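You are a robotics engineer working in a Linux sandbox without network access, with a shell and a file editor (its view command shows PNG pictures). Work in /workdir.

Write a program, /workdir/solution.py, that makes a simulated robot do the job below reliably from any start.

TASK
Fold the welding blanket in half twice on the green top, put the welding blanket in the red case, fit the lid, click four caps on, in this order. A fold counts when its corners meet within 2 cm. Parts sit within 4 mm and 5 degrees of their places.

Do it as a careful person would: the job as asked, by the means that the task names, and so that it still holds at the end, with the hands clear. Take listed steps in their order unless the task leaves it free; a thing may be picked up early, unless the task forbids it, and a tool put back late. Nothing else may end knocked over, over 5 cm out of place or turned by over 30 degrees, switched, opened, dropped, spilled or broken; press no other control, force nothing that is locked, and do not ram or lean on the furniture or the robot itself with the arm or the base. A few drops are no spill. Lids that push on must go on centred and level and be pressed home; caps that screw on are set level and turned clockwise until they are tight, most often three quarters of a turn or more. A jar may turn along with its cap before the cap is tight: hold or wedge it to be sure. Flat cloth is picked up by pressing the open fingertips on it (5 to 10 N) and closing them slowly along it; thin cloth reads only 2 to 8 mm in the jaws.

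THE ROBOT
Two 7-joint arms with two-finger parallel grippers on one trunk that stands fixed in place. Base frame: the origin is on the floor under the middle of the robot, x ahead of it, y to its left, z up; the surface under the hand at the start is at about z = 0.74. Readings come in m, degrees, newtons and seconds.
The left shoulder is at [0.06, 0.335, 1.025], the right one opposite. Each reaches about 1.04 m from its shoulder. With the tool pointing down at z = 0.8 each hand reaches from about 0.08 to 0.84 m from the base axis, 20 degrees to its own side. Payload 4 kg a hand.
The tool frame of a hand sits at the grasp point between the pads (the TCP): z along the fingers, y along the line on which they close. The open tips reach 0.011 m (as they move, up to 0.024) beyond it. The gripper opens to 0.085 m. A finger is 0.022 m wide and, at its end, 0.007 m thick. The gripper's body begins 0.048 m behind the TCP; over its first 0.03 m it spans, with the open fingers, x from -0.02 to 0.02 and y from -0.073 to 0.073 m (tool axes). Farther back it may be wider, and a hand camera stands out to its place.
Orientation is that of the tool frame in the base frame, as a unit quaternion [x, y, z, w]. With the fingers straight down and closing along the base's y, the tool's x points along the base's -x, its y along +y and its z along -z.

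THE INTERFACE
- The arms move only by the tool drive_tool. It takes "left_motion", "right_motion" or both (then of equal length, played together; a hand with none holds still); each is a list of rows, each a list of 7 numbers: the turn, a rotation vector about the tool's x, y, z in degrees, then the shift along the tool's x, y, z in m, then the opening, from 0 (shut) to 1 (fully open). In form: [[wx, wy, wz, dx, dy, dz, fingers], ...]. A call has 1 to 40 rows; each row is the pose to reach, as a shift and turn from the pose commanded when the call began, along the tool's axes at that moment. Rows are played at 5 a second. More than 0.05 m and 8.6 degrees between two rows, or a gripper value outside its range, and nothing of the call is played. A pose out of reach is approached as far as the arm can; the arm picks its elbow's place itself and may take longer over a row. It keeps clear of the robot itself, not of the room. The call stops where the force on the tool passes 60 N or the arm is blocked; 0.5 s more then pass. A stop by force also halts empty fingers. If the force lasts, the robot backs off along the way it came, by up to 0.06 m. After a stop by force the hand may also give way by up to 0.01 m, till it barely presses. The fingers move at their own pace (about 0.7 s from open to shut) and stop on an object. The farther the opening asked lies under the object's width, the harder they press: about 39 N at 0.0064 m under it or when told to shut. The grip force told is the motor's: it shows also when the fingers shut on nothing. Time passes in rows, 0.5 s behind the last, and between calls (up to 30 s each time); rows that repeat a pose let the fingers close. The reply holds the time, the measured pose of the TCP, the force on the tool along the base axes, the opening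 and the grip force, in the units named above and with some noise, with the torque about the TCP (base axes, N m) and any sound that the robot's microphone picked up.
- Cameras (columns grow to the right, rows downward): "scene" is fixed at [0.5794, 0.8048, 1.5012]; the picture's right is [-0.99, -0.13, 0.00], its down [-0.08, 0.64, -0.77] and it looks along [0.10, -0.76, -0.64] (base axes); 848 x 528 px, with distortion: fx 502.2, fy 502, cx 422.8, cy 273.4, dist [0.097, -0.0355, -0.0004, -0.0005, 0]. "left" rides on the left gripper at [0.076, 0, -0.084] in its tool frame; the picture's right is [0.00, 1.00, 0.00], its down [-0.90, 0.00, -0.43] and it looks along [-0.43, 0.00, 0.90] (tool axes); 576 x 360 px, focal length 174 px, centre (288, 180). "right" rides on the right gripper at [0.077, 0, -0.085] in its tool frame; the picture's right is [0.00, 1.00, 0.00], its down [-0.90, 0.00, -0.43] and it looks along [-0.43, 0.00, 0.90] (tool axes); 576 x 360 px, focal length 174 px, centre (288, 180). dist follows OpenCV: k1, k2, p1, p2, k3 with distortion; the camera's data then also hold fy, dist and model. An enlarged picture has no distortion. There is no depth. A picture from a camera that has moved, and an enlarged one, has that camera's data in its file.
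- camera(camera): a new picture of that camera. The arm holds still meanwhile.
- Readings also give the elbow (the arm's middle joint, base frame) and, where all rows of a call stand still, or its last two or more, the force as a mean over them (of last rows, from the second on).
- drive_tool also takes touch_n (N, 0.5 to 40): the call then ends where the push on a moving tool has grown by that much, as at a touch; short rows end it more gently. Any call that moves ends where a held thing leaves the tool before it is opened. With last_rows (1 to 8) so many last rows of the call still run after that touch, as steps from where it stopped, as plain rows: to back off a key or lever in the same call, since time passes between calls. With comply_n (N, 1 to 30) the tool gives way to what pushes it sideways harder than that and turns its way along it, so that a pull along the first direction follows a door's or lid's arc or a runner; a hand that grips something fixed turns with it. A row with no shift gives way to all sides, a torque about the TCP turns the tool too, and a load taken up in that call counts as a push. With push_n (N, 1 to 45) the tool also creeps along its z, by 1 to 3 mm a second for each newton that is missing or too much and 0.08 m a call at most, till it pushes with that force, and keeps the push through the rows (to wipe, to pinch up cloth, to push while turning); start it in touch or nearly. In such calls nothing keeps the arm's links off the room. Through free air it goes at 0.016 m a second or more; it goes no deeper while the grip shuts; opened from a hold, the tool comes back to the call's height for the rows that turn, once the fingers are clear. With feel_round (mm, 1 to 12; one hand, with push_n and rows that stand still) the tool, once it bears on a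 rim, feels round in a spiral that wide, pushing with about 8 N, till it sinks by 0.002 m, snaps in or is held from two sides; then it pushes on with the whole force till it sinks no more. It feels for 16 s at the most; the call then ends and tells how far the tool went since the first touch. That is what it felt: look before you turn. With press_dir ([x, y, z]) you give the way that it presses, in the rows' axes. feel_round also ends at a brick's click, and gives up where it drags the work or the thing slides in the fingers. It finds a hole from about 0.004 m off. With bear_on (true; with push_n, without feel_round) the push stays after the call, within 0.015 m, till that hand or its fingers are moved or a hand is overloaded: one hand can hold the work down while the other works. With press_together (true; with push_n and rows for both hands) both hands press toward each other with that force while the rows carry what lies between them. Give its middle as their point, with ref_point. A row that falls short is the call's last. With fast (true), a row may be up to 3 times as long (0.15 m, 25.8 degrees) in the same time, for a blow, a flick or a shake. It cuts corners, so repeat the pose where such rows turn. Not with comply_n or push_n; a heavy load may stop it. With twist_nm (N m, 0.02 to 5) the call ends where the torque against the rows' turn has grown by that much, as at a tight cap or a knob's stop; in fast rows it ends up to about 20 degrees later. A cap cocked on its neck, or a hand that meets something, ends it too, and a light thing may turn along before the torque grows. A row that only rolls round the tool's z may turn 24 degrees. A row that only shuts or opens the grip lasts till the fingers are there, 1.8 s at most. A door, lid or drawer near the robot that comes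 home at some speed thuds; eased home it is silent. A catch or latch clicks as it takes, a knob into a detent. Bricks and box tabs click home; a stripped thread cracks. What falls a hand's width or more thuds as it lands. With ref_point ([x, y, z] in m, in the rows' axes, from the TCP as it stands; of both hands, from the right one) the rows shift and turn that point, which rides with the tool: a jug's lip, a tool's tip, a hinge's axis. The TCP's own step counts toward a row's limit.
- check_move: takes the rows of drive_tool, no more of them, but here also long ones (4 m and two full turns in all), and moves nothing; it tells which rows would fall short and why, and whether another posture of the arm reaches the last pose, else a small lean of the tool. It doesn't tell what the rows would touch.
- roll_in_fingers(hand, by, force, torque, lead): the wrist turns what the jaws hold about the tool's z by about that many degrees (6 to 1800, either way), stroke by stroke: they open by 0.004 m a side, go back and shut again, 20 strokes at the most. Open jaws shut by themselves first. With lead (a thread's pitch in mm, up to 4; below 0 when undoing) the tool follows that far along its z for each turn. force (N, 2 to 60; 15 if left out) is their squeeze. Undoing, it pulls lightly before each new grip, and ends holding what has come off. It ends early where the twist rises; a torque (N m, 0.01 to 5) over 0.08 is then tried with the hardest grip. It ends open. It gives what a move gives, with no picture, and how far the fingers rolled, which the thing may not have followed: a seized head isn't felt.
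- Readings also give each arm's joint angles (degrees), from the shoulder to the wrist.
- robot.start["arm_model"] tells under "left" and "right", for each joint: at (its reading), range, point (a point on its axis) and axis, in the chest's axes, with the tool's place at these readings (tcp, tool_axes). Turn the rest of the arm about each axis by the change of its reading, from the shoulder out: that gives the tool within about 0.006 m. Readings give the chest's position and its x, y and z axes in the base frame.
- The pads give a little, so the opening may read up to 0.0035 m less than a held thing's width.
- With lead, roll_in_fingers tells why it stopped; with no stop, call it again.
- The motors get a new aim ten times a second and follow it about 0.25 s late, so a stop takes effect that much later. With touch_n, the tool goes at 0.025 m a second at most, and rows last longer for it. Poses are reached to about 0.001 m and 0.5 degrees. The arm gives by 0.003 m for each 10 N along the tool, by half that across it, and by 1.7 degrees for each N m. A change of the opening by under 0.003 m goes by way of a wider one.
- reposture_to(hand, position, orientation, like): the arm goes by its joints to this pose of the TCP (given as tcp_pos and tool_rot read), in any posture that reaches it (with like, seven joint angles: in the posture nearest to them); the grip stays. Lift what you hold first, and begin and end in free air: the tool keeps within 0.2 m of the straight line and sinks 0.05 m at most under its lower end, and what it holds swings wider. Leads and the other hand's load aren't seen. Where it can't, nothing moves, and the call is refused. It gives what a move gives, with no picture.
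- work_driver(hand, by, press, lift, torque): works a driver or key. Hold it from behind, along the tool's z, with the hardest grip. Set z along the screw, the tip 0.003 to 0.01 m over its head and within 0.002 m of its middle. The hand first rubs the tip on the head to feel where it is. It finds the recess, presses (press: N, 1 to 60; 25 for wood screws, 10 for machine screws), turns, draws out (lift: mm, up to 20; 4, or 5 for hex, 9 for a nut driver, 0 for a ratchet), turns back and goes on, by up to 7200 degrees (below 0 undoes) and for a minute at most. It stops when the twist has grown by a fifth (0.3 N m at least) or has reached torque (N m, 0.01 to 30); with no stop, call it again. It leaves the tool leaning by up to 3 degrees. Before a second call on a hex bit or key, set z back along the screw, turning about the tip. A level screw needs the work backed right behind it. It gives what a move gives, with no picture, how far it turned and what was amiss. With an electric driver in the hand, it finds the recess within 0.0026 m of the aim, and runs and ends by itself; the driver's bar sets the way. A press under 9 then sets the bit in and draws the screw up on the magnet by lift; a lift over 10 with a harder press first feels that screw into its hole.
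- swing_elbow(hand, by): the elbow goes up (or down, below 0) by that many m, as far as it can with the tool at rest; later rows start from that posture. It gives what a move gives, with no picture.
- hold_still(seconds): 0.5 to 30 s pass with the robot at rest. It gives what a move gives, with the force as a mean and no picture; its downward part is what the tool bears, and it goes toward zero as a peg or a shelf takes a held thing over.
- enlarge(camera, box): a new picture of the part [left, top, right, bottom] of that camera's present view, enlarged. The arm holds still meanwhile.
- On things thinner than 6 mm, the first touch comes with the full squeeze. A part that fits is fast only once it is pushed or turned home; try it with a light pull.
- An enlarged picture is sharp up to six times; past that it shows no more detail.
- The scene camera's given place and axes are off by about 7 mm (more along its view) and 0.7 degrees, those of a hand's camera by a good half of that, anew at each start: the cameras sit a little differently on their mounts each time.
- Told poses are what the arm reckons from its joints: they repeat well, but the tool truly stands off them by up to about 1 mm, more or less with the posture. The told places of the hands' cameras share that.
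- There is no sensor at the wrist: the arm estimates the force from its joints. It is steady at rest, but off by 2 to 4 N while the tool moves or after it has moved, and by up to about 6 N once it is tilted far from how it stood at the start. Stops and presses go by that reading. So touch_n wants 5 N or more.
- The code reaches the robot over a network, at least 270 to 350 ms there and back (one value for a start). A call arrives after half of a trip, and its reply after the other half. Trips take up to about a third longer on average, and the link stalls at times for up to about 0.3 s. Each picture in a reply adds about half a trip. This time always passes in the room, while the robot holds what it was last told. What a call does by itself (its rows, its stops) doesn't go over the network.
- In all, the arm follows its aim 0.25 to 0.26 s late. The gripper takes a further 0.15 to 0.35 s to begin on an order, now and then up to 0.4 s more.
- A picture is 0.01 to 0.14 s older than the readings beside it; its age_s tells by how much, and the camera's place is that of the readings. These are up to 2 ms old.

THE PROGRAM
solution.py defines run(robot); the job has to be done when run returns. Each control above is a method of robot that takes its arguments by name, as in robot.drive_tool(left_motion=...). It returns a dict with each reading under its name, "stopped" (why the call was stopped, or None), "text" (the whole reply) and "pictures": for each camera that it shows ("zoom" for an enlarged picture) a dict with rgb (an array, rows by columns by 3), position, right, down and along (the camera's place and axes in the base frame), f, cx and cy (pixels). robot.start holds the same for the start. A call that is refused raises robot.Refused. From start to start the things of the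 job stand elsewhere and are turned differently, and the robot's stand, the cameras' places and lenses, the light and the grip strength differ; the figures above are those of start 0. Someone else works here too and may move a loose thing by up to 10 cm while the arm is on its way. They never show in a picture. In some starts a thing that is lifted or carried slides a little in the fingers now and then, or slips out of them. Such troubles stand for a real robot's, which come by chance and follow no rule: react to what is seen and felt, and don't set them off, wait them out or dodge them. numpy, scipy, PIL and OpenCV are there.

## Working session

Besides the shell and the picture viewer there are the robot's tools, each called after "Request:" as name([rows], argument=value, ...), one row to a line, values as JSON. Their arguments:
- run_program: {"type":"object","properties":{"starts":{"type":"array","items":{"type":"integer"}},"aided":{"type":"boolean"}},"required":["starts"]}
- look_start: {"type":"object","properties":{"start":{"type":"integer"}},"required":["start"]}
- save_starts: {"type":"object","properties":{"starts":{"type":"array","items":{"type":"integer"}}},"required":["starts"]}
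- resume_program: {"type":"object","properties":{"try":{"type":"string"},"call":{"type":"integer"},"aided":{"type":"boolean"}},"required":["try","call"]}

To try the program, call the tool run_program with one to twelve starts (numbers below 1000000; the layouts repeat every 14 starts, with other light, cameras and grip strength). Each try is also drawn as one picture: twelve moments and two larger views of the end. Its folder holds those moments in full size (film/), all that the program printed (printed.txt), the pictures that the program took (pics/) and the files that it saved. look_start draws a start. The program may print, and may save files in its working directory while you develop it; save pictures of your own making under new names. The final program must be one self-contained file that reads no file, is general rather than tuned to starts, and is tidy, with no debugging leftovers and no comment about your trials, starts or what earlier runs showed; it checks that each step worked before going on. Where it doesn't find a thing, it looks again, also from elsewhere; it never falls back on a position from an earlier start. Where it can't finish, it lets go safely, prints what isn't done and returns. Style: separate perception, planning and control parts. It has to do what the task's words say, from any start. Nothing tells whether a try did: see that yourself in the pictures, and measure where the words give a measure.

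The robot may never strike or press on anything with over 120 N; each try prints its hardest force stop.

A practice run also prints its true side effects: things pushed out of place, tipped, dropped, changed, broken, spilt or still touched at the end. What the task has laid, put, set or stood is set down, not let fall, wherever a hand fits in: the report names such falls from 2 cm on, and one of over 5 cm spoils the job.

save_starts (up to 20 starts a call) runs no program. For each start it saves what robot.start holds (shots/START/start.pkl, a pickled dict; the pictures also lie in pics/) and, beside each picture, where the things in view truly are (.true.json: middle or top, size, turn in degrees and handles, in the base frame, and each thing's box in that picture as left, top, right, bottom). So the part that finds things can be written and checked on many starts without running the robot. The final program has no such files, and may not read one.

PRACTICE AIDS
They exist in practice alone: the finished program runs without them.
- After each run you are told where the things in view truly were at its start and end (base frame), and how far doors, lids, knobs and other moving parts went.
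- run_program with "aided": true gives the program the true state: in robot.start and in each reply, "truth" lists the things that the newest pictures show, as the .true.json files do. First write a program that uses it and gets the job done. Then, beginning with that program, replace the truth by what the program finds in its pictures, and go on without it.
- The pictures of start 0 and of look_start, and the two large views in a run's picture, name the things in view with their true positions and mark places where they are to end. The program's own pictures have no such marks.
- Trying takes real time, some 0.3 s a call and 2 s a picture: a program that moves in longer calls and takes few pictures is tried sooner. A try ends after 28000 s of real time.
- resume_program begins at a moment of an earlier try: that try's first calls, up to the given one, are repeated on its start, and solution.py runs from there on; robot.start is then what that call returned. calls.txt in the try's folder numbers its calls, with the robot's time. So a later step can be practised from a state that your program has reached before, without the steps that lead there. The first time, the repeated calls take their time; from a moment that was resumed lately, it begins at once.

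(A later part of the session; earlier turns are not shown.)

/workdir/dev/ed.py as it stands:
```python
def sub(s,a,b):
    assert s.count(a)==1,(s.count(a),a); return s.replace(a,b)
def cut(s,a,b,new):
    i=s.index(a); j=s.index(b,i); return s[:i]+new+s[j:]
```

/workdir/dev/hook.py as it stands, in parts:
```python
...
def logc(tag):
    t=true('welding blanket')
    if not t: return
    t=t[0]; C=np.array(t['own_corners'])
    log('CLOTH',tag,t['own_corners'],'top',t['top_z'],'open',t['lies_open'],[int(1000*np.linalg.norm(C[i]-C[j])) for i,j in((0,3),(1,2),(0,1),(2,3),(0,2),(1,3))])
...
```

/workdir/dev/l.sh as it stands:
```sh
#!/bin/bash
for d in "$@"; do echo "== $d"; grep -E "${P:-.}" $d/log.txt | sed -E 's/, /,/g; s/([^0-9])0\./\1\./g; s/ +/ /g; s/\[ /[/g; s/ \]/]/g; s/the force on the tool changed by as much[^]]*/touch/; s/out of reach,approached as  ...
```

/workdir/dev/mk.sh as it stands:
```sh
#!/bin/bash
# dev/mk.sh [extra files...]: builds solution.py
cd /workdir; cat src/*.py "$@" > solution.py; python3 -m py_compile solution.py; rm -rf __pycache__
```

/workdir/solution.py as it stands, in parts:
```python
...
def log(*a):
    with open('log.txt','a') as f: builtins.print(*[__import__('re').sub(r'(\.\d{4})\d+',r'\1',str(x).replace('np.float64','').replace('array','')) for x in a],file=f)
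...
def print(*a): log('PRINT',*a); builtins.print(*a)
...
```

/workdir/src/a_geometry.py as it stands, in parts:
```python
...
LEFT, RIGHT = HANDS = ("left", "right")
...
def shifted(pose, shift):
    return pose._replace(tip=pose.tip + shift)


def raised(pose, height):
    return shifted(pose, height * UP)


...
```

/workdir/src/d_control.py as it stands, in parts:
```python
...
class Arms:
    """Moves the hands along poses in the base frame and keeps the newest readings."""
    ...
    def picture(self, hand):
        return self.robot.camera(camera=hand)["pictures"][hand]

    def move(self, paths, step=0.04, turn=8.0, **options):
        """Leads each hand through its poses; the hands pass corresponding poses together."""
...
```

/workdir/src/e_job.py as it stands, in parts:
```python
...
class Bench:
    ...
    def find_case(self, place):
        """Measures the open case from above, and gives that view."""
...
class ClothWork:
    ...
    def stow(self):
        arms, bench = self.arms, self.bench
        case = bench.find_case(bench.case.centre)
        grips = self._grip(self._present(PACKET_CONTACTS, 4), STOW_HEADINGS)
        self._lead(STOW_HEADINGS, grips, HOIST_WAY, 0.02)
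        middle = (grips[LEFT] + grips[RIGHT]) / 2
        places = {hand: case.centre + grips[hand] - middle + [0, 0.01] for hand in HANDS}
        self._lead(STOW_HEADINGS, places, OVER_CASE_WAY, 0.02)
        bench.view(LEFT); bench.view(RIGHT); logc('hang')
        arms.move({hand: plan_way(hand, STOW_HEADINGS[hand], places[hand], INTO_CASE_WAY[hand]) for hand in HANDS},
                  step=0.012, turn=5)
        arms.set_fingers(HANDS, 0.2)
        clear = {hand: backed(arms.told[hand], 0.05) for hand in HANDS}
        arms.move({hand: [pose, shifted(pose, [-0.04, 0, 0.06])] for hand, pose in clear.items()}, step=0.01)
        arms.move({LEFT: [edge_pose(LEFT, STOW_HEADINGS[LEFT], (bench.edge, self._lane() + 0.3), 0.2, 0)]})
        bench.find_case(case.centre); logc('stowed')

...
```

Request:
run_program(starts=[0,2,3,5,6,9,12,1], aided=true)

```text
start 0: the program crashed; ended at 278 s after 119 calls; force stops 0; side effects: weld blanket is still touched; picture: runs/032_start0/film.png
truly, at the start (base frame, m): welding blanket middle [0.734, -0.071, 0.741], its own corners [[0.535, 0.14, 0.741], [0.529, -0.262, 0.741], [0.926, -0.275, 0.741], [0.933, 0.126, 0.741]], 100% lying open; green top top [0.87, -0.05, 0.74], turned -90.0 degrees; blanket case top [0.715, -0.435, 0.744], turned -90.0 degrees; case lid middle [0.758, 0.323, 0.758], turned 92.0 degrees; black cap middle [0.551, 0.202, 0.748], turned -95.0 degrees; black cap middle [0.547, 0.325, 0.748], turned 1.0 degrees; black cap middle [0.554, 0.252, 0.748], turned -32.0 degrees; black cap middle [0.568, 0.399, 0.748], turned 9.0 degrees; red case middle [0.715, -0.435, 0.773], turned -90.0 degrees
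truly, at the end (base frame, m): welding blanket middle [0.651, -0.074, 0.948], its own corners [[0.619, -0.164, 1.037], [0.628, -0.167, 1.027], [0.624, -0.168, 1.032], [0.621, -0.16, 1.034]], 9% lying open; green top top [0.87, -0.05, 0.74], turned -90.0 degrees; blanket case top [0.715, -0.435, 0.744], turned -90.0 degrees; case lid middle [0.758, 0.323, 0.758], turned 92.0 degrees; black cap middle [0.551, 0.202, 0.748], turned -95.0 degrees; black cap middle [0.547, 0.325, 0.748], turned 1.0 degrees; black cap middle [0.554, 0.252, 0.748], turned -32.0 degrees; black cap middle [0.568, 0.399, 0.748], turned 9.0 degrees; red case middle [0.715, -0.435, 0.773], turned -90.0 degrees
Traceback (most recent call last):
  File "solution.py", line 1413, in run
    SPY=_Spy(robot); _run(SPY)
                     ~~~~^^^^^
  File "solution.py", line 1347, in run
    while steps and attempt(bench, *steps[0]):
                    ~~~~~~~^^^^^^^^^^^^^^^^^^
  File "solution.py", line 1336, in attempt
    step()
    ~~~~^^
  File "solution.py", line 1400, in go
    step()
    ~~~~^^
  File "solution.py", line 1037, in stow
    places = {hand: case.centre + grips[hand] - middle + [0, 0.01] for hand in HANDS}
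                    ^^^^^^^^^^^
AttributeError: 'View' object has no attribute 'centre'

start 2: the program crashed; ended at 282 s after 121 calls; force stops 0; side effects: weld blanket is still touched; picture: runs/032_start2/film.png
truly, at the start (base frame, m): welding blanket middle [0.723, -0.067, 0.741], its own corners [[0.513, 0.132, 0.741], [0.529, -0.269, 0.741], [0.926, -0.259, 0.741], [0.91, 0.141, 0.741]], 100% lying open; green top top [0.87, -0.05, 0.74], turned -90.0 degrees; blanket case top [0.715, -0.435, 0.744], turned -90.0 degrees; case lid middle [0.76, 0.354, 0.758], turned -6.0 degrees; black cap middle [0.563, 0.335, 0.748], turned 173.0 degrees; black cap middle [0.553, 0.262, 0.748], turned 1.0 degrees; black cap middle [0.534, 0.177, 0.748], turned -104.0 degrees; black cap middle [0.559, 0.464, 0.748], turned -56.0 degrees; red case middle [0.715, -0.435, 0.773], turned -90.0 degrees
truly, at the end (base frame, m): welding blanket middle [0.648, -0.071, 0.953], its own corners [[0.618, -0.159, 1.037], [0.625, -0.163, 1.028], [0.624, -0.17, 1.032], [0.617, -0.154, 1.035]], 8% lying open; green top top [0.87, -0.05, 0.74], turned -90.0 degrees; blanket case top [0.715, -0.435, 0.744], turned -90.0 degrees; case lid middle [0.76, 0.354, 0.758], turned -6.0 degrees; black cap middle [0.563, 0.335, 0.748], turned 173.0 degrees; black cap middle [0.553, 0.262, 0.748], turned 1.0 degrees; black cap middle [0.534, 0.177, 0.748], turned -104.0 degrees; black cap middle [0.559, 0.464, 0.748], turned -56.0 degrees; red case middle [0.715, -0.435, 0.773], turned -90.0 degrees
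Traceback (most recent call last):
  File "solution.py", line 1413, in run
    SPY=_Spy(robot); _run(SPY)
                     ~~~~^^^^^
  File "solution.py", line 1347, in run
    while steps and attempt(bench, *steps[0]):
                    ~~~~~~~^^^^^^^^^^^^^^^^^^
  File "solution.py", line 1336, in attempt
    step()
    ~~~~^^
  File "solution.py", line 1400, in go
    step()
    ~~~~^^
  File "solution.py", line 1037, in stow
    places = {hand: case.centre + grips[hand] - middle + [0, 0.01] for hand in HANDS}
                    ^^^^^^^^^^^
AttributeError: 'View' object has no attribute 'centre'

start 3: the program crashed; ended at 297 s after 122 calls; force stops 0; side effects: weld blanket is still touched; picture: runs/032_start3/film.png
truly, at the start (base frame, m): welding blanket middle [0.76, 0.0, 0.741], its own corners [[0.55, 0.2, 0.741], [0.563, -0.201, 0.741], [0.961, -0.194, 0.741], [0.948, 0.207, 0.741]], 100% lying open; green top top [0.87, 0.0, 0.74], turned -90.0 degrees; blanket case top [0.715, -0.385, 0.744], turned -90.0 degrees; case lid middle [0.761, 0.382, 0.758], turned -86.0 degrees; black cap middle [0.566, 0.231, 0.748], turned 158.0 degrees; black cap middle [0.544, 0.284, 0.748], turned 124.0 degrees; black cap middle [0.531, 0.501, 0.748], turned 142.0 degrees; black cap middle [0.568, 0.396, 0.748], turned -152.0 degrees; red case middle [0.715, -0.385, 0.773], turned -90.0 degrees
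truly, at the end (base frame, m): welding blanket middle [0.646, -0.02, 0.945], its own corners [[0.623, -0.115, 1.034], [0.626, -0.109, 1.026], [0.628, -0.119, 1.027], [0.618, -0.104, 1.034]], 8% lying open; green top top [0.87, 0.0, 0.74], turned -90.0 degrees; blanket case top [0.715, -0.385, 0.744], turned -90.0 degrees; case lid middle [0.761, 0.382, 0.758], turned -86.0 degrees; black cap middle [0.538, 0.243, 0.748], turned 159.0 degrees; black cap middle [0.544, 0.284, 0.748], turned 124.0 degrees; red case middle [0.715, -0.385, 0.773], turned -90.0 degrees
Traceback (most recent call last):
  File "solution.py", line 1413, in run
    SPY=_Spy(robot); _run(SPY)
                     ~~~~^^^^^
  File "solution.py", line 1347, in run
    while steps and attempt(bench, *steps[0]):
                    ~~~~~~~^^^^^^^^^^^^^^^^^^
  File "solution.py", line 1336, in attempt
    step()
    ~~~~^^
  File "solution.py", line 1400, in go
    step()
    ~~~~^^
  File "solution.py", line 1037, in stow
    places = {hand: case.centre + grips[hand] - middle + [0, 0.01] for hand in HANDS}
                    ^^^^^^^^^^^
AttributeError: 'View' object has no attribute 'centre'

start 5: the program crashed; ended at 319 s after 133 calls; force stops 0; side effects: weld blanket is still touched; picture: runs/032_start5/film.png
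truly, at the start (base frame, m): welding blanket middle [0.757, -0.017, 0.741], its own corners [[0.569, 0.203, 0.741], [0.543, -0.197, 0.741], [0.939, -0.23, 0.741], [0.965, 0.17, 0.741]], 100% lying open; green top top [0.87, 0.0, 0.74], turned -90.0 degrees; blanket case top [0.715, -0.385, 0.744], turned -90.0 degrees; case lid middle [0.757, 0.378, 0.758], turned -174.0 degrees; black cap middle [0.553, 0.28, 0.748], turned 63.0 degrees; black cap middle [0.581, 0.429, 0.748], turned 166.0 degrees; black cap middle [0.579, 0.328, 0.748], turned -141.0 degrees; black cap middle [0.587, 0.487, 0.748], turned 91.0 degrees
truly, at the end (base frame, m): welding blanket middle [0.645, -0.02, 0.948], its own corners [[0.627, -0.123, 1.029], [0.628, -0.123, 1.024], [0.625, -0.125, 1.028], [0.625, -0.114, 1.027]], 9% lying open; green top top [0.87, 0.0, 0.74], turned -90.0 degrees; blanket case top [0.715, -0.385, 0.744], turned -90.0 degrees; case lid middle [0.757, 0.378, 0.758], turned -174.0 degrees; black cap middle [0.553, 0.28, 0.748], turned 63.0 degrees; black cap middle [0.581, 0.429, 0.748], turned 166.0 degrees; black cap middle [0.579, 0.328, 0.748], turned -141.0 degrees; black cap middle [0.587, 0.487, 0.748], turned 91.0 degrees; red case middle [0.715, -0.385, 0.773], turned -90.0 degrees
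Traceback (most recent call last):
  File "solution.py", line 1413, in run
    SPY=_Spy(robot); _run(SPY)
                     ~~~~^^^^^
  File "solution.py", line 1347, in run
    while steps and attempt(bench, *steps[0]):
                    ~~~~~~~^^^^^^^^^^^^^^^^^^
  File "solution.py", line 1336, in attempt
    step()
    ~~~~^^
  File "solution.py", line 1400, in go
    step()
    ~~~~^^
  File "solution.py", line 1037, in stow
    places = {hand: case.centre + grips[hand] - middle + [0, 0.01] for hand in HANDS}
                    ^^^^^^^^^^^
AttributeError: 'View' object has no attribute 'centre'

start 6: the program crashed; ended at 274 s after 119 calls; force stops 0; side effects: weld blanket is still touched; picture: runs/032_start6/film.png
truly, at the start (base frame, m): welding blanket middle [0.774, -0.01, 0.741], its own corners [[0.575, 0.201, 0.741], [0.569, -0.201, 0.741], [0.966, -0.214, 0.741], [0.973, 0.187, 0.741]], 100% lying open; green top top [0.87, 0.0, 0.74], turned -90.0 degrees; blanket case top [0.715, -0.385, 0.744], turned -90.0 degrees; case lid middle [0.767, 0.382, 0.758], turned 8.0 degrees; black cap middle [0.561, 0.417, 0.748], turned 135.0 degrees; black cap middle [0.552, 0.225, 0.748], turned -50.0 degrees; black cap middle [0.58, 0.365, 0.748], turned 39.0 degrees; black cap middle [0.543, 0.318, 0.748], turned -54.0 degrees; red case middle [0.715, -0.385, 0.773], turned -90.0 degrees
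truly, at the end (base frame, m): welding blanket middle [0.65, -0.021, 0.949], its own corners [[0.62, -0.112, 1.036], [0.627, -0.114, 1.026], [0.623, -0.116, 1.031], [0.619, -0.106, 1.033]], 9% lying open; green top top [0.87, 0.0, 0.74], turned -90.0 degrees; blanket case top [0.715, -0.385, 0.744], turned -90.0 degrees; case lid middle [0.767, 0.382, 0.758], turned 8.0 degrees; black cap middle [0.561, 0.417, 0.748], turned 135.0 degrees; black cap middle [0.552, 0.225, 0.748], turned -50.0 degrees; black cap middle [0.58, 0.365, 0.748], turned 39.0 degrees; black cap middle [0.543, 0.318, 0.748], turned -54.0 degrees; red case middle [0.715, -0.385, 0.773], turned -90.0 degrees
Traceback (most recent call last):
  File "solution.py", line 1413, in run
    SPY=_Spy(robot); _run(SPY)
                     ~~~~^^^^^
  File "solution.py", line 1347, in run
    while steps and attempt(bench, *steps[0]):
                    ~~~~~~~^^^^^^^^^^^^^^^^^^
  File "solution.py", line 1336, in attempt
    step()
    ~~~~^^
  File "solution.py", line 1400, in go
    step()
    ~~~~^^
  File "solution.py", line 1037, in stow
    places = {hand: case.centre + grips[hand] - middle + [0, 0.01] for hand in HANDS}
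                    ^^^^^^^^^^^
AttributeError: 'View' object has no attribute 'centre'

start 9: the program crashed; ended at 306 s after 128 calls; force stops 0; side effects: weld blanket is still touched; picture: runs/032_start9/film.png
truly, at the start (base frame, m): welding blanket middle [0.76, 0.05, 0.741], its own corners [[0.55, 0.25, 0.741], [0.563, -0.151, 0.741], [0.961, -0.144, 0.741], [0.948, 0.257, 0.741]], 100% lying open; green top top [0.87, 0.05, 0.74], turned -90.0 degrees; blanket case top [0.715, -0.335, 0.744], turned -90.0 degrees; case lid middle [0.777, 0.445, 0.758], turned -91.0 degrees; black cap middle [0.696, 0.638, 0.748], turned -48.0 degrees; black cap middle [0.588, 0.351, 0.748], turned 152.0 degrees; black cap middle [0.525, 0.15, 0.748], turned 139.0 degrees; black cap middle [0.567, 0.479, 0.748], turned 111.0 degrees; red case middle [0.715, -0.335, 0.773], turned -90.0 degrees
truly, at the end (base frame, m): welding blanket middle [0.649, 0.025, 0.952], its own corners [[0.622, -0.072, 1.037], [0.625, -0.067, 1.028], [0.623, -0.069, 1.032], [0.62, -0.067, 1.035]], 9% lying open; green top top [0.87, 0.05, 0.74], turned -90.0 degrees; blanket case top [0.715, -0.335, 0.744], turned -90.0 degrees; case lid middle [0.777, 0.445, 0.758], turned -91.0 degrees; black cap middle [0.696, 0.638, 0.748], turned -48.0 degrees; black cap middle [0.588, 0.351, 0.748], turned 152.0 degrees; black cap middle [0.551, 0.415, 0.748], turned 170.0 degrees; black cap middle [0.567, 0.479, 0.748], turned 111.0 degrees; red case middle [0.715, -0.335, 0.773], turned -90.0 degrees
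Traceback (most recent call last):
  File "solution.py", line 1413, in run
    SPY=_Spy(robot); _run(SPY)
                     ~~~~^^^^^
  File "solution.py", line 1347, in run
    while steps and attempt(bench, *steps[0]):
                    ~~~~~~~^^^^^^^^^^^^^^^^^^
  File "solution.py", line 1336, in attempt
    step()
    ~~~~^^
  File "solution.py", line 1400, in go
    step()
    ~~~~^^
  File "solution.py", line 1037, in stow
    places = {hand: case.centre + grips[hand] - middle + [0, 0.01] for hand in HANDS}
                    ^^^^^^^^^^^
AttributeError: 'View' object has no attribute 'centre'

start 12: the program crashed; ended at 296 s after 128 calls; force stops 0; side effects: weld blanket is still touched; picture: runs/032_start12/film.png
truly, at the start (base frame, m): welding blanket middle [0.767, -0.128, 0.741], its own corners [[0.558, 0.073, 0.741], [0.571, -0.329, 0.741], [0.969, -0.322, 0.741], [0.956, 0.079, 0.741]], 100% lying open; green top top [0.87, -0.1, 0.74], turned -90.0 degrees; blanket case top [0.715, -0.485, 0.744], turned -90.0 degrees; case lid middle [0.774, 0.3, 0.758], turned -90.0 degrees; black cap middle [0.547, 0.131, 0.748], turned -64.0 degrees; black cap middle [0.671, 0.117, 0.748], turned 170.0 degrees; black cap middle [0.567, 0.279, 0.748], turned -137.0 degrees; black cap middle [0.585, 0.427, 0.748], turned 105.0 degrees
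truly, at the end (base frame, m): welding blanket middle [0.649, -0.119, 0.951], its own corners [[0.626, -0.222, 1.033], [0.621, -0.202, 1.028], [0.622, -0.213, 1.031], [0.618, -0.214, 1.036]], 9% lying open; green top top [0.87, -0.1, 0.74], turned -90.0 degrees; blanket case top [0.715, -0.485, 0.744], turned -90.0 degrees; case lid middle [0.774, 0.3, 0.758], turned -90.0 degrees; black cap middle [0.547, 0.131, 0.748], turned -64.0 degrees; black cap middle [0.751, 0.131, 0.748], turned 160.0 degrees; black cap middle [0.567, 0.279, 0.748], turned -137.0 degrees; black cap middle [0.585, 0.427, 0.748], turned 105.0 degrees; red case middle [0.715, -0.485, 0.773], turned -90.0 degrees
Trying to make room for folding: the cap is not in the fingers.
Traceback (most recent call last):
  File "solution.py", line 1413, in run
    SPY=_Spy(robot); _run(SPY)
                     ~~~~^^^^^
  File "solution.py", line 1347, in run
    while steps and attempt(bench, *steps[0]):
                    ~~~~~~~^^^^^^^^^^^^^^^^^^
  File "solution.py", line 1336, in attempt
    step()
    ~~~~^^
  File "solution.py", line 1400, in go
    step()
    ~~~~^^
  File "solution.py", line 1037, in stow
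    places = {hand: case.centre + grips[hand] - middle + [0, 0.01] for hand in HANDS}
                    ^^^^^^^^^^^
AttributeError: 'View' object has no attribute 'centre'

start 1: the program crashed; ended at 286 s after 119 calls; force stops 0; side effects: weld blanket is still touched; picture: runs/032_start1/film.png
truly, at the start (base frame, m): welding blanket middle [0.775, 0.091, 0.741], its own corners [[0.578, 0.303, 0.741], [0.569, -0.099, 0.741], [0.966, -0.114, 0.741], [0.975, 0.287, 0.741]], 100% lying open; green top top [0.87, 0.1, 0.74], turned -90.0 degrees; blanket case top [0.715, -0.285, 0.744], turned -90.0 degrees; case lid middle [0.76, 0.515, 0.758], turned 0.0 degrees; black cap middle [0.538, 0.43, 0.748], turned -79.0 degrees; black cap middle [0.583, 0.421, 0.748], turned 61.0 degrees; black cap middle [0.583, 0.555, 0.748], turned -127.0 degrees; black cap middle [0.547, 0.373, 0.748], turned 109.0 degrees
truly, at the end (base frame, m): welding blanket middle [0.65, 0.077, 0.951], its own corners [[0.62, -0.019, 1.037], [0.625, -0.014, 1.027], [0.623, -0.017, 1.032], [0.618, -0.014, 1.036]], 9% lying open; green top top [0.87, 0.1, 0.74], turned -90.0 degrees; case lid middle [0.76, 0.515, 0.758], turned 0.0 degrees; black cap middle [0.538, 0.43, 0.748], turned -79.0 degrees; black cap middle [0.583, 0.421, 0.748], turned 61.0 degrees; black cap middle [0.583, 0.555, 0.748], turned -127.0 degrees; black cap middle [0.547, 0.373, 0.748], turned 109.0 degrees; red case middle [0.715, -0.285, 0.773], turned -90.0 degrees
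Traceback (most recent call last):
  File "solution.py", line 1413, in run
    SPY=_Spy(robot); _run(SPY)
                     ~~~~^^^^^
  File "solution.py", line 1347, in run
    while steps and attempt(bench, *steps[0]):
                    ~~~~~~~^^^^^^^^^^^^^^^^^^
  File "solution.py", line 1336, in attempt
    step()
    ~~~~^^
  File "solution.py", line 1400, in go
    step()
    ~~~~^^
  File "solution.py", line 1037, in stow
    places = {hand: case.centre + grips[hand] - middle + [0, 0.01] for hand in HANDS}
                    ^^^^^^^^^^^
AttributeError: 'View' object has no attribute 'centre'
```

```bash
cd /workdir; P='REFUSED|out of reach|CLOTH stowed' W=150 dev/l.sh runs/032*
```

```text
== runs/032_start0
== runs/032_start1
== runs/032_start12
== runs/032_start2
REFUSED _reposture<reposture<_grip it found no way there; nothing moved
== runs/032_start3
== runs/032_start5
== runs/032_start6
== runs/032_start9
```

```bash
cd /workdir && cat > dev/fs.py <<'EOF'
import sys,re,json,numpy as np
for d in sys.argv[1:]:
    L=open(d+'/log.txt').read().splitlines(); step=-1; last={}; n={}; tails={}
    for l in L:
        if l.startswith('STEP'): step=int(l.split()[1])
        if l.startswith('CLOTH'):
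            C=np.array(json.loads(l[l.index('[['):l.index(']]')+2]))
            if 'tail' in l: tails.setdefault(step,[]).append(C)
            elif 'hang' not in l: last[step]=(C,l.split('top')[1].split()[0])
        if '[_slide<' in l: n[step]=n.get(step,0)+1
    mm=lambda v:'('+','.join(f'{x*1000:+3.0f}' for x in v[:2])+')'
    o=d.split('/')[-1].ljust(13)
    if 2 in last: C=last[2][0]; o+=f'F1 L{mm(C[0]-C[3])} R{mm(C[1]-C[2])} x{C[2:,0].min():.3f} n{len(tails.get(2,[]))} '
    mx=lambda C:max(np.linalg.norm(a-b) for a in C for b in C)*1000
    if 3 in last: C=last[3][0]; o+=f'F2 {mm((C[0]+C[3]-C[1]-C[2])/2)} max{mx(C):3.0f} x{C[1:3,0].min():.3f} n{len(tails.get(3,[]))} '
    if 4 in last: C=last[4][0]; o+=f'IN {mm((C[0]+C[3]-C[1]-C[2])/2)} max{mx(C):3.0f} top{last[4][1]} '
    print(o,'slides',*n.values())
EOF
python3 dev/fs.py runs/032*; for s in 3 5 12; do P='Sheet|STEP [2-4]' dev/l.sh runs/032_start$s | cut -c1-110; done; python3 -m pyflakes solution.py 2>&1 | head
```

```text
032_start0   F1 L( -1, +2) R( -1, +5) x0.529 n3 F2 ( -9, +6) max 14 x0.537 n2 IN ( -9, +6) max 14 top0.765  slides 1 1 1
032_start1   F1 L( -1, +0) R( +4, +3) x0.535 n3 F2 ( -8, -1) max 12 x0.539 n2 IN ( -8, -0) max 11 top0.767  slides 1 1 1
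032_start12  F1 L( -6, -7) R( +5, -4) x0.533 n3 F2 ( +1, -9) max 19 x0.525 n3 IN ( -1, -9) max 21 top0.768  slides 1 1 1
032_start2   F1 L( -4, -2) R( +4, +3) x0.534 n3 F2 ( -9,+12) max 19 x0.542 n2 IN (-10,+12) max 20 top0.777  slides 1 1 1
032_start3   F1 L( -5, -7) R( +4, -2) x0.530 n3 F2 ( -7, +5) max 19 x0.527 n3 IN ( -9, +5) max 19 top0.778  slides 1 1 1
032_start5   F1 L( -4, -7) R( +8, -3) x0.525 n3 F2 ( -2, +7) max 12 x0.526 n2 IN ( -2, +7) max 11 top0.766  slides 1 1 3
032_start6   F1 L( -3, +1) R( +2, +4) x0.532 n3 F2 ( -8, +7) max 14 x0.534 n2 IN ( -8, +7) max 14 top0.768  slides 1 1 1
032_start9   F1 L( -3, -2) R( +2, +2) x0.533 n3 F2 ( -5, -1) max 11 x0.542 n2 IN ( -6, -1) max 10 top0.768  slides 1 1 1
== runs/032_start3
STEP 2 fold the blanket in half after call 28
Sheet([.4002 .4035] near [.55 .2013] [.5606 -.2018] far [.9501 .2069] [.9608 -.1966])
Sheet([.3851 .4031] near [.4969 .1806] [.5007 -.2237] far [.883 .1769] [.8848 -.225])
Sheet([.1971 .4029] near [.5226 .1667] [.5372 -.2375] far [.7213 .1659] [.7327 -.2352])
STEP 3 fold it in half again after call 64
Sheet([.1969 .403] near [.523 .1668] [.5374 -.2377] far [.7213 .1662] [.7328 -.2349])
Sheet([.4033 .1924] near [.4832 .0707] [.4903 -.1197] far [.8933 .0829] [.8866 -.1116])
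Sheet([.2015 .1974] near [.5194 .0813] [.516 -.114] far [.7164 .0775] [.7218 -.122])
STEP 4 put it in the case after call 100
Sheet([.2016 .1975] near [.5195 .0811] [.5154 -.1141] far [.7163 .0775] [.7216 -.1223])
Sheet([.1983 .1978] near [.4867 .0756] [.4869 -.1202] far [.6784 .0771] [.692 -.1226])
== runs/032_start5
STEP 2 fold the blanket in half after call 28
Sheet([.3996 .4032] near [.5671 .204] [.5391 -.1987] far [.9656 .1695] [.937 -.2323])
Sheet([.3852 .4037] near [.495 .1808] [.4996 -.2233] far [.8823 .174] [.8826 -.2293])
Sheet([.1985 .4029] near [.5183 .1643] [.5292 -.241] far [.7183 .1608] [.7264 -.2395])
STEP 3 fold it in half again after call 64
Sheet([.1985 .4031] near [.5183 .1645] [.5292 -.2409] far [.7181 .1616] [.7265 -.2388])
Sheet([.4032 .1924] near [.4802 .0722] [.4897 -.1179] far [.8922 .0849] [.8837 -.1099])
Sheet([.1998 .1969] near [.5134 .092] [.5228 -.1046] far [.7155 .0937] [.7202 -.1033])
STEP 4 put it in the case after call 97
Sheet([.1999 .1967] near [.5132 .0916] [.5226 -.1049] far [.7153 .0927] [.7201 -.1039])
Sheet([.1943 .1956] near [.4825 .0686] [.4926 -.1274] far [.673 .0778] [.6902 -.1165])
Sheet([.1948 .1959] near [.4819 .0682] [.4928 -.1274] far [.6734 .0793] [.6902 -.1159])
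Sheet([.1953 .1959] near [.4815 .0681] [.4929 -.1268] far [.6736 .0799] [.6906 -.1159])
== runs/032_start12
STEP 2 fold the blanket in half after call 34
Sheet([.3997 .4036] near [.5592 .0737] [.5703 -.3298] far [.9587 .0789] [.9702 -.3245])
Sheet([.3845 .4033] near [.4978 .0783] [.5027 -.3259] far [.8839 .0731] [.8856 -.3294])
Sheet([.1973 .4025] near [.5275 .0608] [.544 -.3443] far [.7256 .06] [.7404 -.3394])
STEP 3 fold it in half again after call 70
Sheet([.1971 .403] near [.5278 .061] [.5439 -.3441] far [.7257 .061] [.7401 -.3394])
Sheet([.4037 .193] near [.4868 -.0287] [.4917 -.2193] far [.8962 -.0149] [.8894 -.2103])
Sheet([.2018 .202] near [.5184 -.0188] [.5225 -.2205] far [.7189 -.0197] [.7255 -.2218])
STEP 4 put it in the case after call 106
Sheet([.2014 .202] near [.5182 -.0188] [.5232 -.2207] far [.7185 -.0198] [.7258 -.2217])
Sheet([.1995 .2022] near [.4862 -.0198] [.4893 -.2219] far [.6861 -.025] [.6883 -.2273])
python3.13: No module named pyflakes
```

```bash
cd /workdir && python3 - <<'EOF'
exec(open('dev/ed.py').read())
p='src/e_job.py'; s=open(p).read()
s=sub(s,"        case = bench.find_case(bench.case.centre)\n","        bench.find_case(bench.case.centre)\n        case = bench.case\n")
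open(p,'w').write(s)
EOF
P='_lead<_fold|\[_fold|CLOTH tail' W=190 dev/l.sh runs/032_start12 | sed -E 's/ J\[[^]]*\]//g' | sed -n '6,10p';  P='_lead<_fold|\[_fold|CLOTH|^tail|^corner|Sheet' W=190 dev/l.sh runs/032_start2 | sed -E 's/ J\[[^]]*\]//g' | sed -n '25,41p'
cat > dev/e20.py <<'EOF'
def run(robot):
    A=Arms(robot)
    for h in HANDS: A.told[h]=A.told[h]._replace(opening=0.)
    def see(t):
        c=(A.told[LEFT].tip+A.told[RIGHT].tip)/2
        A.picture(RIGHT); logc(t)
    see('laid'); A.picture(LEFT); robot.enlarge(camera='scene',box=[330,170,490,270])
    o={h:raised(A.told[h],.006)._replace(opening=.2) for h in HANDS}
    A.move({h:[o[h]]*3 for h in HANDS}); see('open')
    for k in(1,2,3):
        A.move({h:[shifted(o[h],[-.011*k,0,0])] for h in HANDS},step=.015); see(f'back{k}')
EOF
dev/mk.sh dev/e20.py dev/hook.py
```

```text
CLOTH tail [[.694,.075,.913],[.697,-.322,.91],[.545,-.337,.741],[.533,.063,.741]] top .913 open .57 [235,227,397,400,470,451]
60 [_lead<_fold<fold_once] t=123.9 r=173 l [.5904 .0395 .7959] F[.9,-4.5,.7] w.002 g25 | r [.6007 -.3138 .7967] F[.7,2.4,-1.2] w.002 g25 J[-39,53,-19,104,116,-41,
CLOTH tail [[.583,.061,.812],[.597,-.336,.809],[.544,-.337,.741],[.534,.064,.741]] top .812 open .54 [86,86,397,401,406,410]
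63 [_lead<_fold<fold_once] t=126.6 r=182 l [.5513 .0403 .7542] F[.4,-4.6,1.2] w.002 g24 | r [.5605 -.3135 .7544] F[-.9,3.9,-1.9] w.002 g25 J[-54,64,-31,114,101,-2
64 [_fold<fold_once<go] t=128.1 r=186 l [.5522 .0417 .7594] F[1.3,-.1,.7] w.0168 g0 | r [.5612 -.3169 .7602] F[.4,-1.2,-.8] w.0168 g0
Sheet([.4028 .1929] near [.4915 .0222] [.4931 -.1676] far [.9013 .0338] [.8888 -.1621])
CLOTH measure [[.49,-.167,.733],[.882,-.16,.743],[.884,-.164,.741],[.488,-.162,.73]] top .757 open .52 [6,4,392,396,394,394]
corner [.495 .0208]
corner [.488 -.1671]
84 [_lead<_fold<fold_again] t=192.0 r=294 l [.4701 -.0042 1.0315] F[1.6,-7.1,3.0] w.0026 g44 | r [.4703 -.1409 1.0315] F[1.5,5.9,.6] w.0026 g44 J[-58,54,-102,111,36
85 [_lead<_fold<fold_again] t=197.9 r=310 l [.6832 -.0047 .8963] F[1.6,-4.0,3.1] w.0026 g43 | r [.6833 -.1407 .8957] F[-.2,3.0,1.6] w.0026 g44 J[-37,73,-83,83,48,44
tail {'left': ([.5302,.0251]),'right': ([.5436,-.1682])}
CLOTH tail [[.68,-.165,.912],[.545,-.162,.741],[.543,-.169,.742],[.678,-.159,.911]] top .912 open .28 [6,7,217,216,218,215]
88 [_lead<_fold<fold_again] t=201.8 r=324 l [.5854 -.0084 .799] F[-.5,-12.1,14.4] w.0026 g44 | r [.5981 -.1373 .7988] F[-.8,10.8,12.6] w.0026 g44 J[-37,63,-50,113
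tail {'left': ([.5359,.0226]),'right': ([.5456,-.1642])}
CLOTH tail [[.592,-.163,.814],[.545,-.162,.741],[.543,-.169,.742],[.59,-.157,.812]] top .814 open .27 [6,7,86,85,87,84]
91 [_lead<_fold<fold_again] t=204.7 r=337 l [.5531 .0001 .7549] F[1.8,-4.9,1.9] w.0026 g44 | r [.5605 -.1375 .755] F[-.3,3.5,1.8] w.0026 g45 J[-24,62,-25,125,49,-
92 [_fold<fold_again<go] t=206.1 r=341 l [.553 .0025 .7601] F[.2,-.2,2.3] w.0163 g0 | r [.5615 -.1412 .7597] F[-.7,-.2,1.4] w.0163 g0
93 [_fold<fold_again<go] t=209.6 r=345 l [.5226 .0626 .8996] F[1.0,.4,2.9] w.0163 g0 | r [.532 -.2017 .9] F[-1.9,-.1,-.4] w.0163 g0
Sheet([.199 .1977] near [.5307 .0309] [.5405 -.1685] far [.7305 .0281] [.7387 -.1675])
CLOTH measure [[.535,-.156,.746],[.545,-.162,.741],[.542,-.169,.742],[.534,-.152,.744]] top .776 open .25 [4,7,12,18,15,15]
Sheet([.1986 .1978] near [.5304 .0301] [.5411 -.1686] far [.7299 .0291] [.7387 -.1673])
```

```bash
cd /workdir && ls . src dev && wc -l src/*.py && cat dev/mk.sh dev/hook.py dev/res.sh dev/l.sh dev/e20.py
```

```text
.:
dev
pics
runs
shots
solution.py
src
start0

dev:
cl.sh
e1.py
e10.py
e11.py
e12.py
e13.py
e14.py
e15.py
e16.py
e17.py
e18.py
e19.py
e2.py
e20.py
e3.py
e4.py
e5.py
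e6.py
e7.py
e8.py
e9.py
ed.py
fs.py
hook.py
kin.py
l.sh
lg.sh
lib0.py
lib1.py
mk.sh
mont.py
o.py
off.py
res.sh

src:
a_geometry.py
b_perception.py
c_planning.py
d_control.py
e_job.py
  137 src/a_geometry.py
  384 src/b_perception.py
  220 src/c_planning.py
  141 src/d_control.py
  469 src/e_job.py
 1351 total
#!/bin/bash
# dev/mk.sh [extra files...]: builds solution.py
cd /workdir; cat src/*.py "$@" > solution.py; python3 -m py_compile solution.py; rm -rf __pycache__


# ---- development hooks
import builtins, time as _time, pickle as _pickle, sys as _sys
np.set_printoptions(precision=4, suppress=True, linewidth=200)
def log(*a):
    with open('log.txt','a') as f: builtins.print(*[__import__('re').sub(r'(\.\d{4})\d+',r'\1',str(x).replace('np.float64','').replace('array','')) for x in a],file=f)
Plate.__repr__=lambda p:f'P({p.centre} {p.yaw:.1f} z{p.z:.4f} t{p.tilt.as_rotvec(degrees=True)[:2].round(1)})'
Sheet.__repr__=lambda p:f'Sheet({p.size} near {p.near[LEFT]} {p.near[RIGHT]} far {p.far[LEFT]} {p.far[RIGHT]})'
class _T(dict):
    def __repr__(s): return f"T({s.get('centre')} {s.get('yaw')} t{s.get('tilt')} {s.get('foot_top_z')})"
_T0=_time.time()
class _Spy:
    def __init__(s,r): s.r=r; s.start=r.start; s.Refused=r.Refused; s.truth=r.start.get('truth'); s.n=0; s.k=0
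    def __getattr__(s,name):
        def call(**kw):
            f=_sys._getframe(1); names=[]
            while f:
                if f.f_code.co_name not in('_play','_call','move','call','run','<module>','_run_code','_run_module_code','run_path','_run_module_as_main','<dictcomp>','<listcomp>','attempt','<lambda>','work'): names.append(f.f_code.co_name)
                f=f.f_back
            who='<'.join(names[:3])
            try: L=getattr(s.r,name)(**kw)
            except s.r.Refused as e: log('REFUSED',who,e); raise
            s.n+=1
            if L.get('truth'): s.truth=L['truth']
            if name in('camera','enlarge'): log(f"{s.n} [{who}] {name} {kw['camera']}"); return L
            extra=[l for l in L['text'].splitlines() if not l.startswith(('left_','right_','chest','time','left joints','right joints'))]
            hs=[h for h in HANDS if h+'_motion' in kw or kw.get('hand')==h]
            def st(h):
                tip=np.array(L[h+'_tcp_pos'])+Rotation.from_quat(L[h+'_tool_rot']).apply([0,0,.023])
                return f"{h[0]} {tip} F{L[h+'_ft_force']} w{L[h+'_gripper_width']} g{L[h+'_grasp_force']:.0f} J{[int(j) for j in L[h+'_joint angles']]}"
            log(f"{s.n} [{who}] t={L['time']} r={_time.time()-_T0:.0f}",' | '.join(map(st,hs)),*(['!!',extra] if extra else []))
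            return L
        return call
def true(name):
    t=SPY.truth; t=t['things'] if isinstance(t,dict) else t
    return [_T(x) for x in t or [] if x['name']==name]
def logc(tag):
    t=true('welding blanket')
    if not t: return
    t=t[0]; C=np.array(t['own_corners'])
    log('CLOTH',tag,t['own_corners'],'top',t['top_z'],'open',t['lies_open'],[int(1000*np.linalg.norm(C[i]-C[j])) for i,j in((0,3),(1,2),(0,1),(2,3),(0,2),(1,3))])
def print(*a): log('PRINT',*a); builtins.print(*a)
_steps=steps_of
def steps_of(bench):
    def wrapped(k,name,step):
        def go():
            log('STEP',k,name,'after call',SPY.n)
            _pickle.dump({a:(('P',*v) if isinstance(v,Plate) else v) for a,v in bench.__dict__.items() if a!='arms'}|{'_bend':bench.arms.wrist_bend,'_k':k},open(f'state{SPY.n}.pkl','wb'))
            step()
        return go
    out=[(name,wrapped(k,name,step),min(n,globals().get('MAXTRY',9))) for k,(name,step,n) in enumerate(_steps(bench))]
    if 'STATE' in globals():
        import base64
        st=_pickle.loads(base64.b64decode(STATE)); k=st.pop('_k'); bench.arms.wrist_bend=st.pop('_bend')
        bench.__dict__.update({a:(Plate(*v[1:]) if isinstance(v,tuple) and v and isinstance(v[0],str) else v) for a,v in st.items()})
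        out=[o for i,o in enumerate(out) if i>=k and i in globals().get('ONLY',range(99))]
    elif 'ONLY' in globals(): out=[out[i] for i in ONLY]
    return out
_run=run
def run(robot):
    global SPY
    SPY=_Spy(robot); _run(SPY)
#!/bin/bash
# dev/res.sh runs/X/stateN.pkl 'extra python'
cd /workdir; (echo "STATE='$(base64 -w0 $1)'"; echo "$2") > /tmp/st.py; dev/mk.sh dev/hook.py /tmp/st.py
#!/bin/bash
for d in "$@"; do echo "== $d"; grep -E "${P:-.}" $d/log.txt | sed -E 's/, /,/g; s/([^0-9])0\./\1\./g; s/ +/ /g; s/\[ /[/g; s/ \]/]/g; s/the force on the tool changed by as much[^]]*/touch/; s/out of reach,approached as far as the arm can/OOR/' | cut -c1-${W:-230}; done
def run(robot):
    A=Arms(robot)
    for h in HANDS: A.told[h]=A.told[h]._replace(opening=0.)
    def see(t):
        c=(A.told[LEFT].tip+A.told[RIGHT].tip)/2
        A.picture(RIGHT); logc(t)
    see('laid'); A.picture(LEFT); robot.enlarge(camera='scene',box=[330,170,490,270])
    o={h:raised(A.told[h],.006)._replace(opening=.2) for h in HANDS}
    A.move({h:[o[h]]*3 for h in HANDS}); see('open')
    for k in(1,2,3):
        A.move({h:[shifted(o[h],[-.011*k,0,0])] for h in HANDS},step=.015); see(f'back{k}')
```

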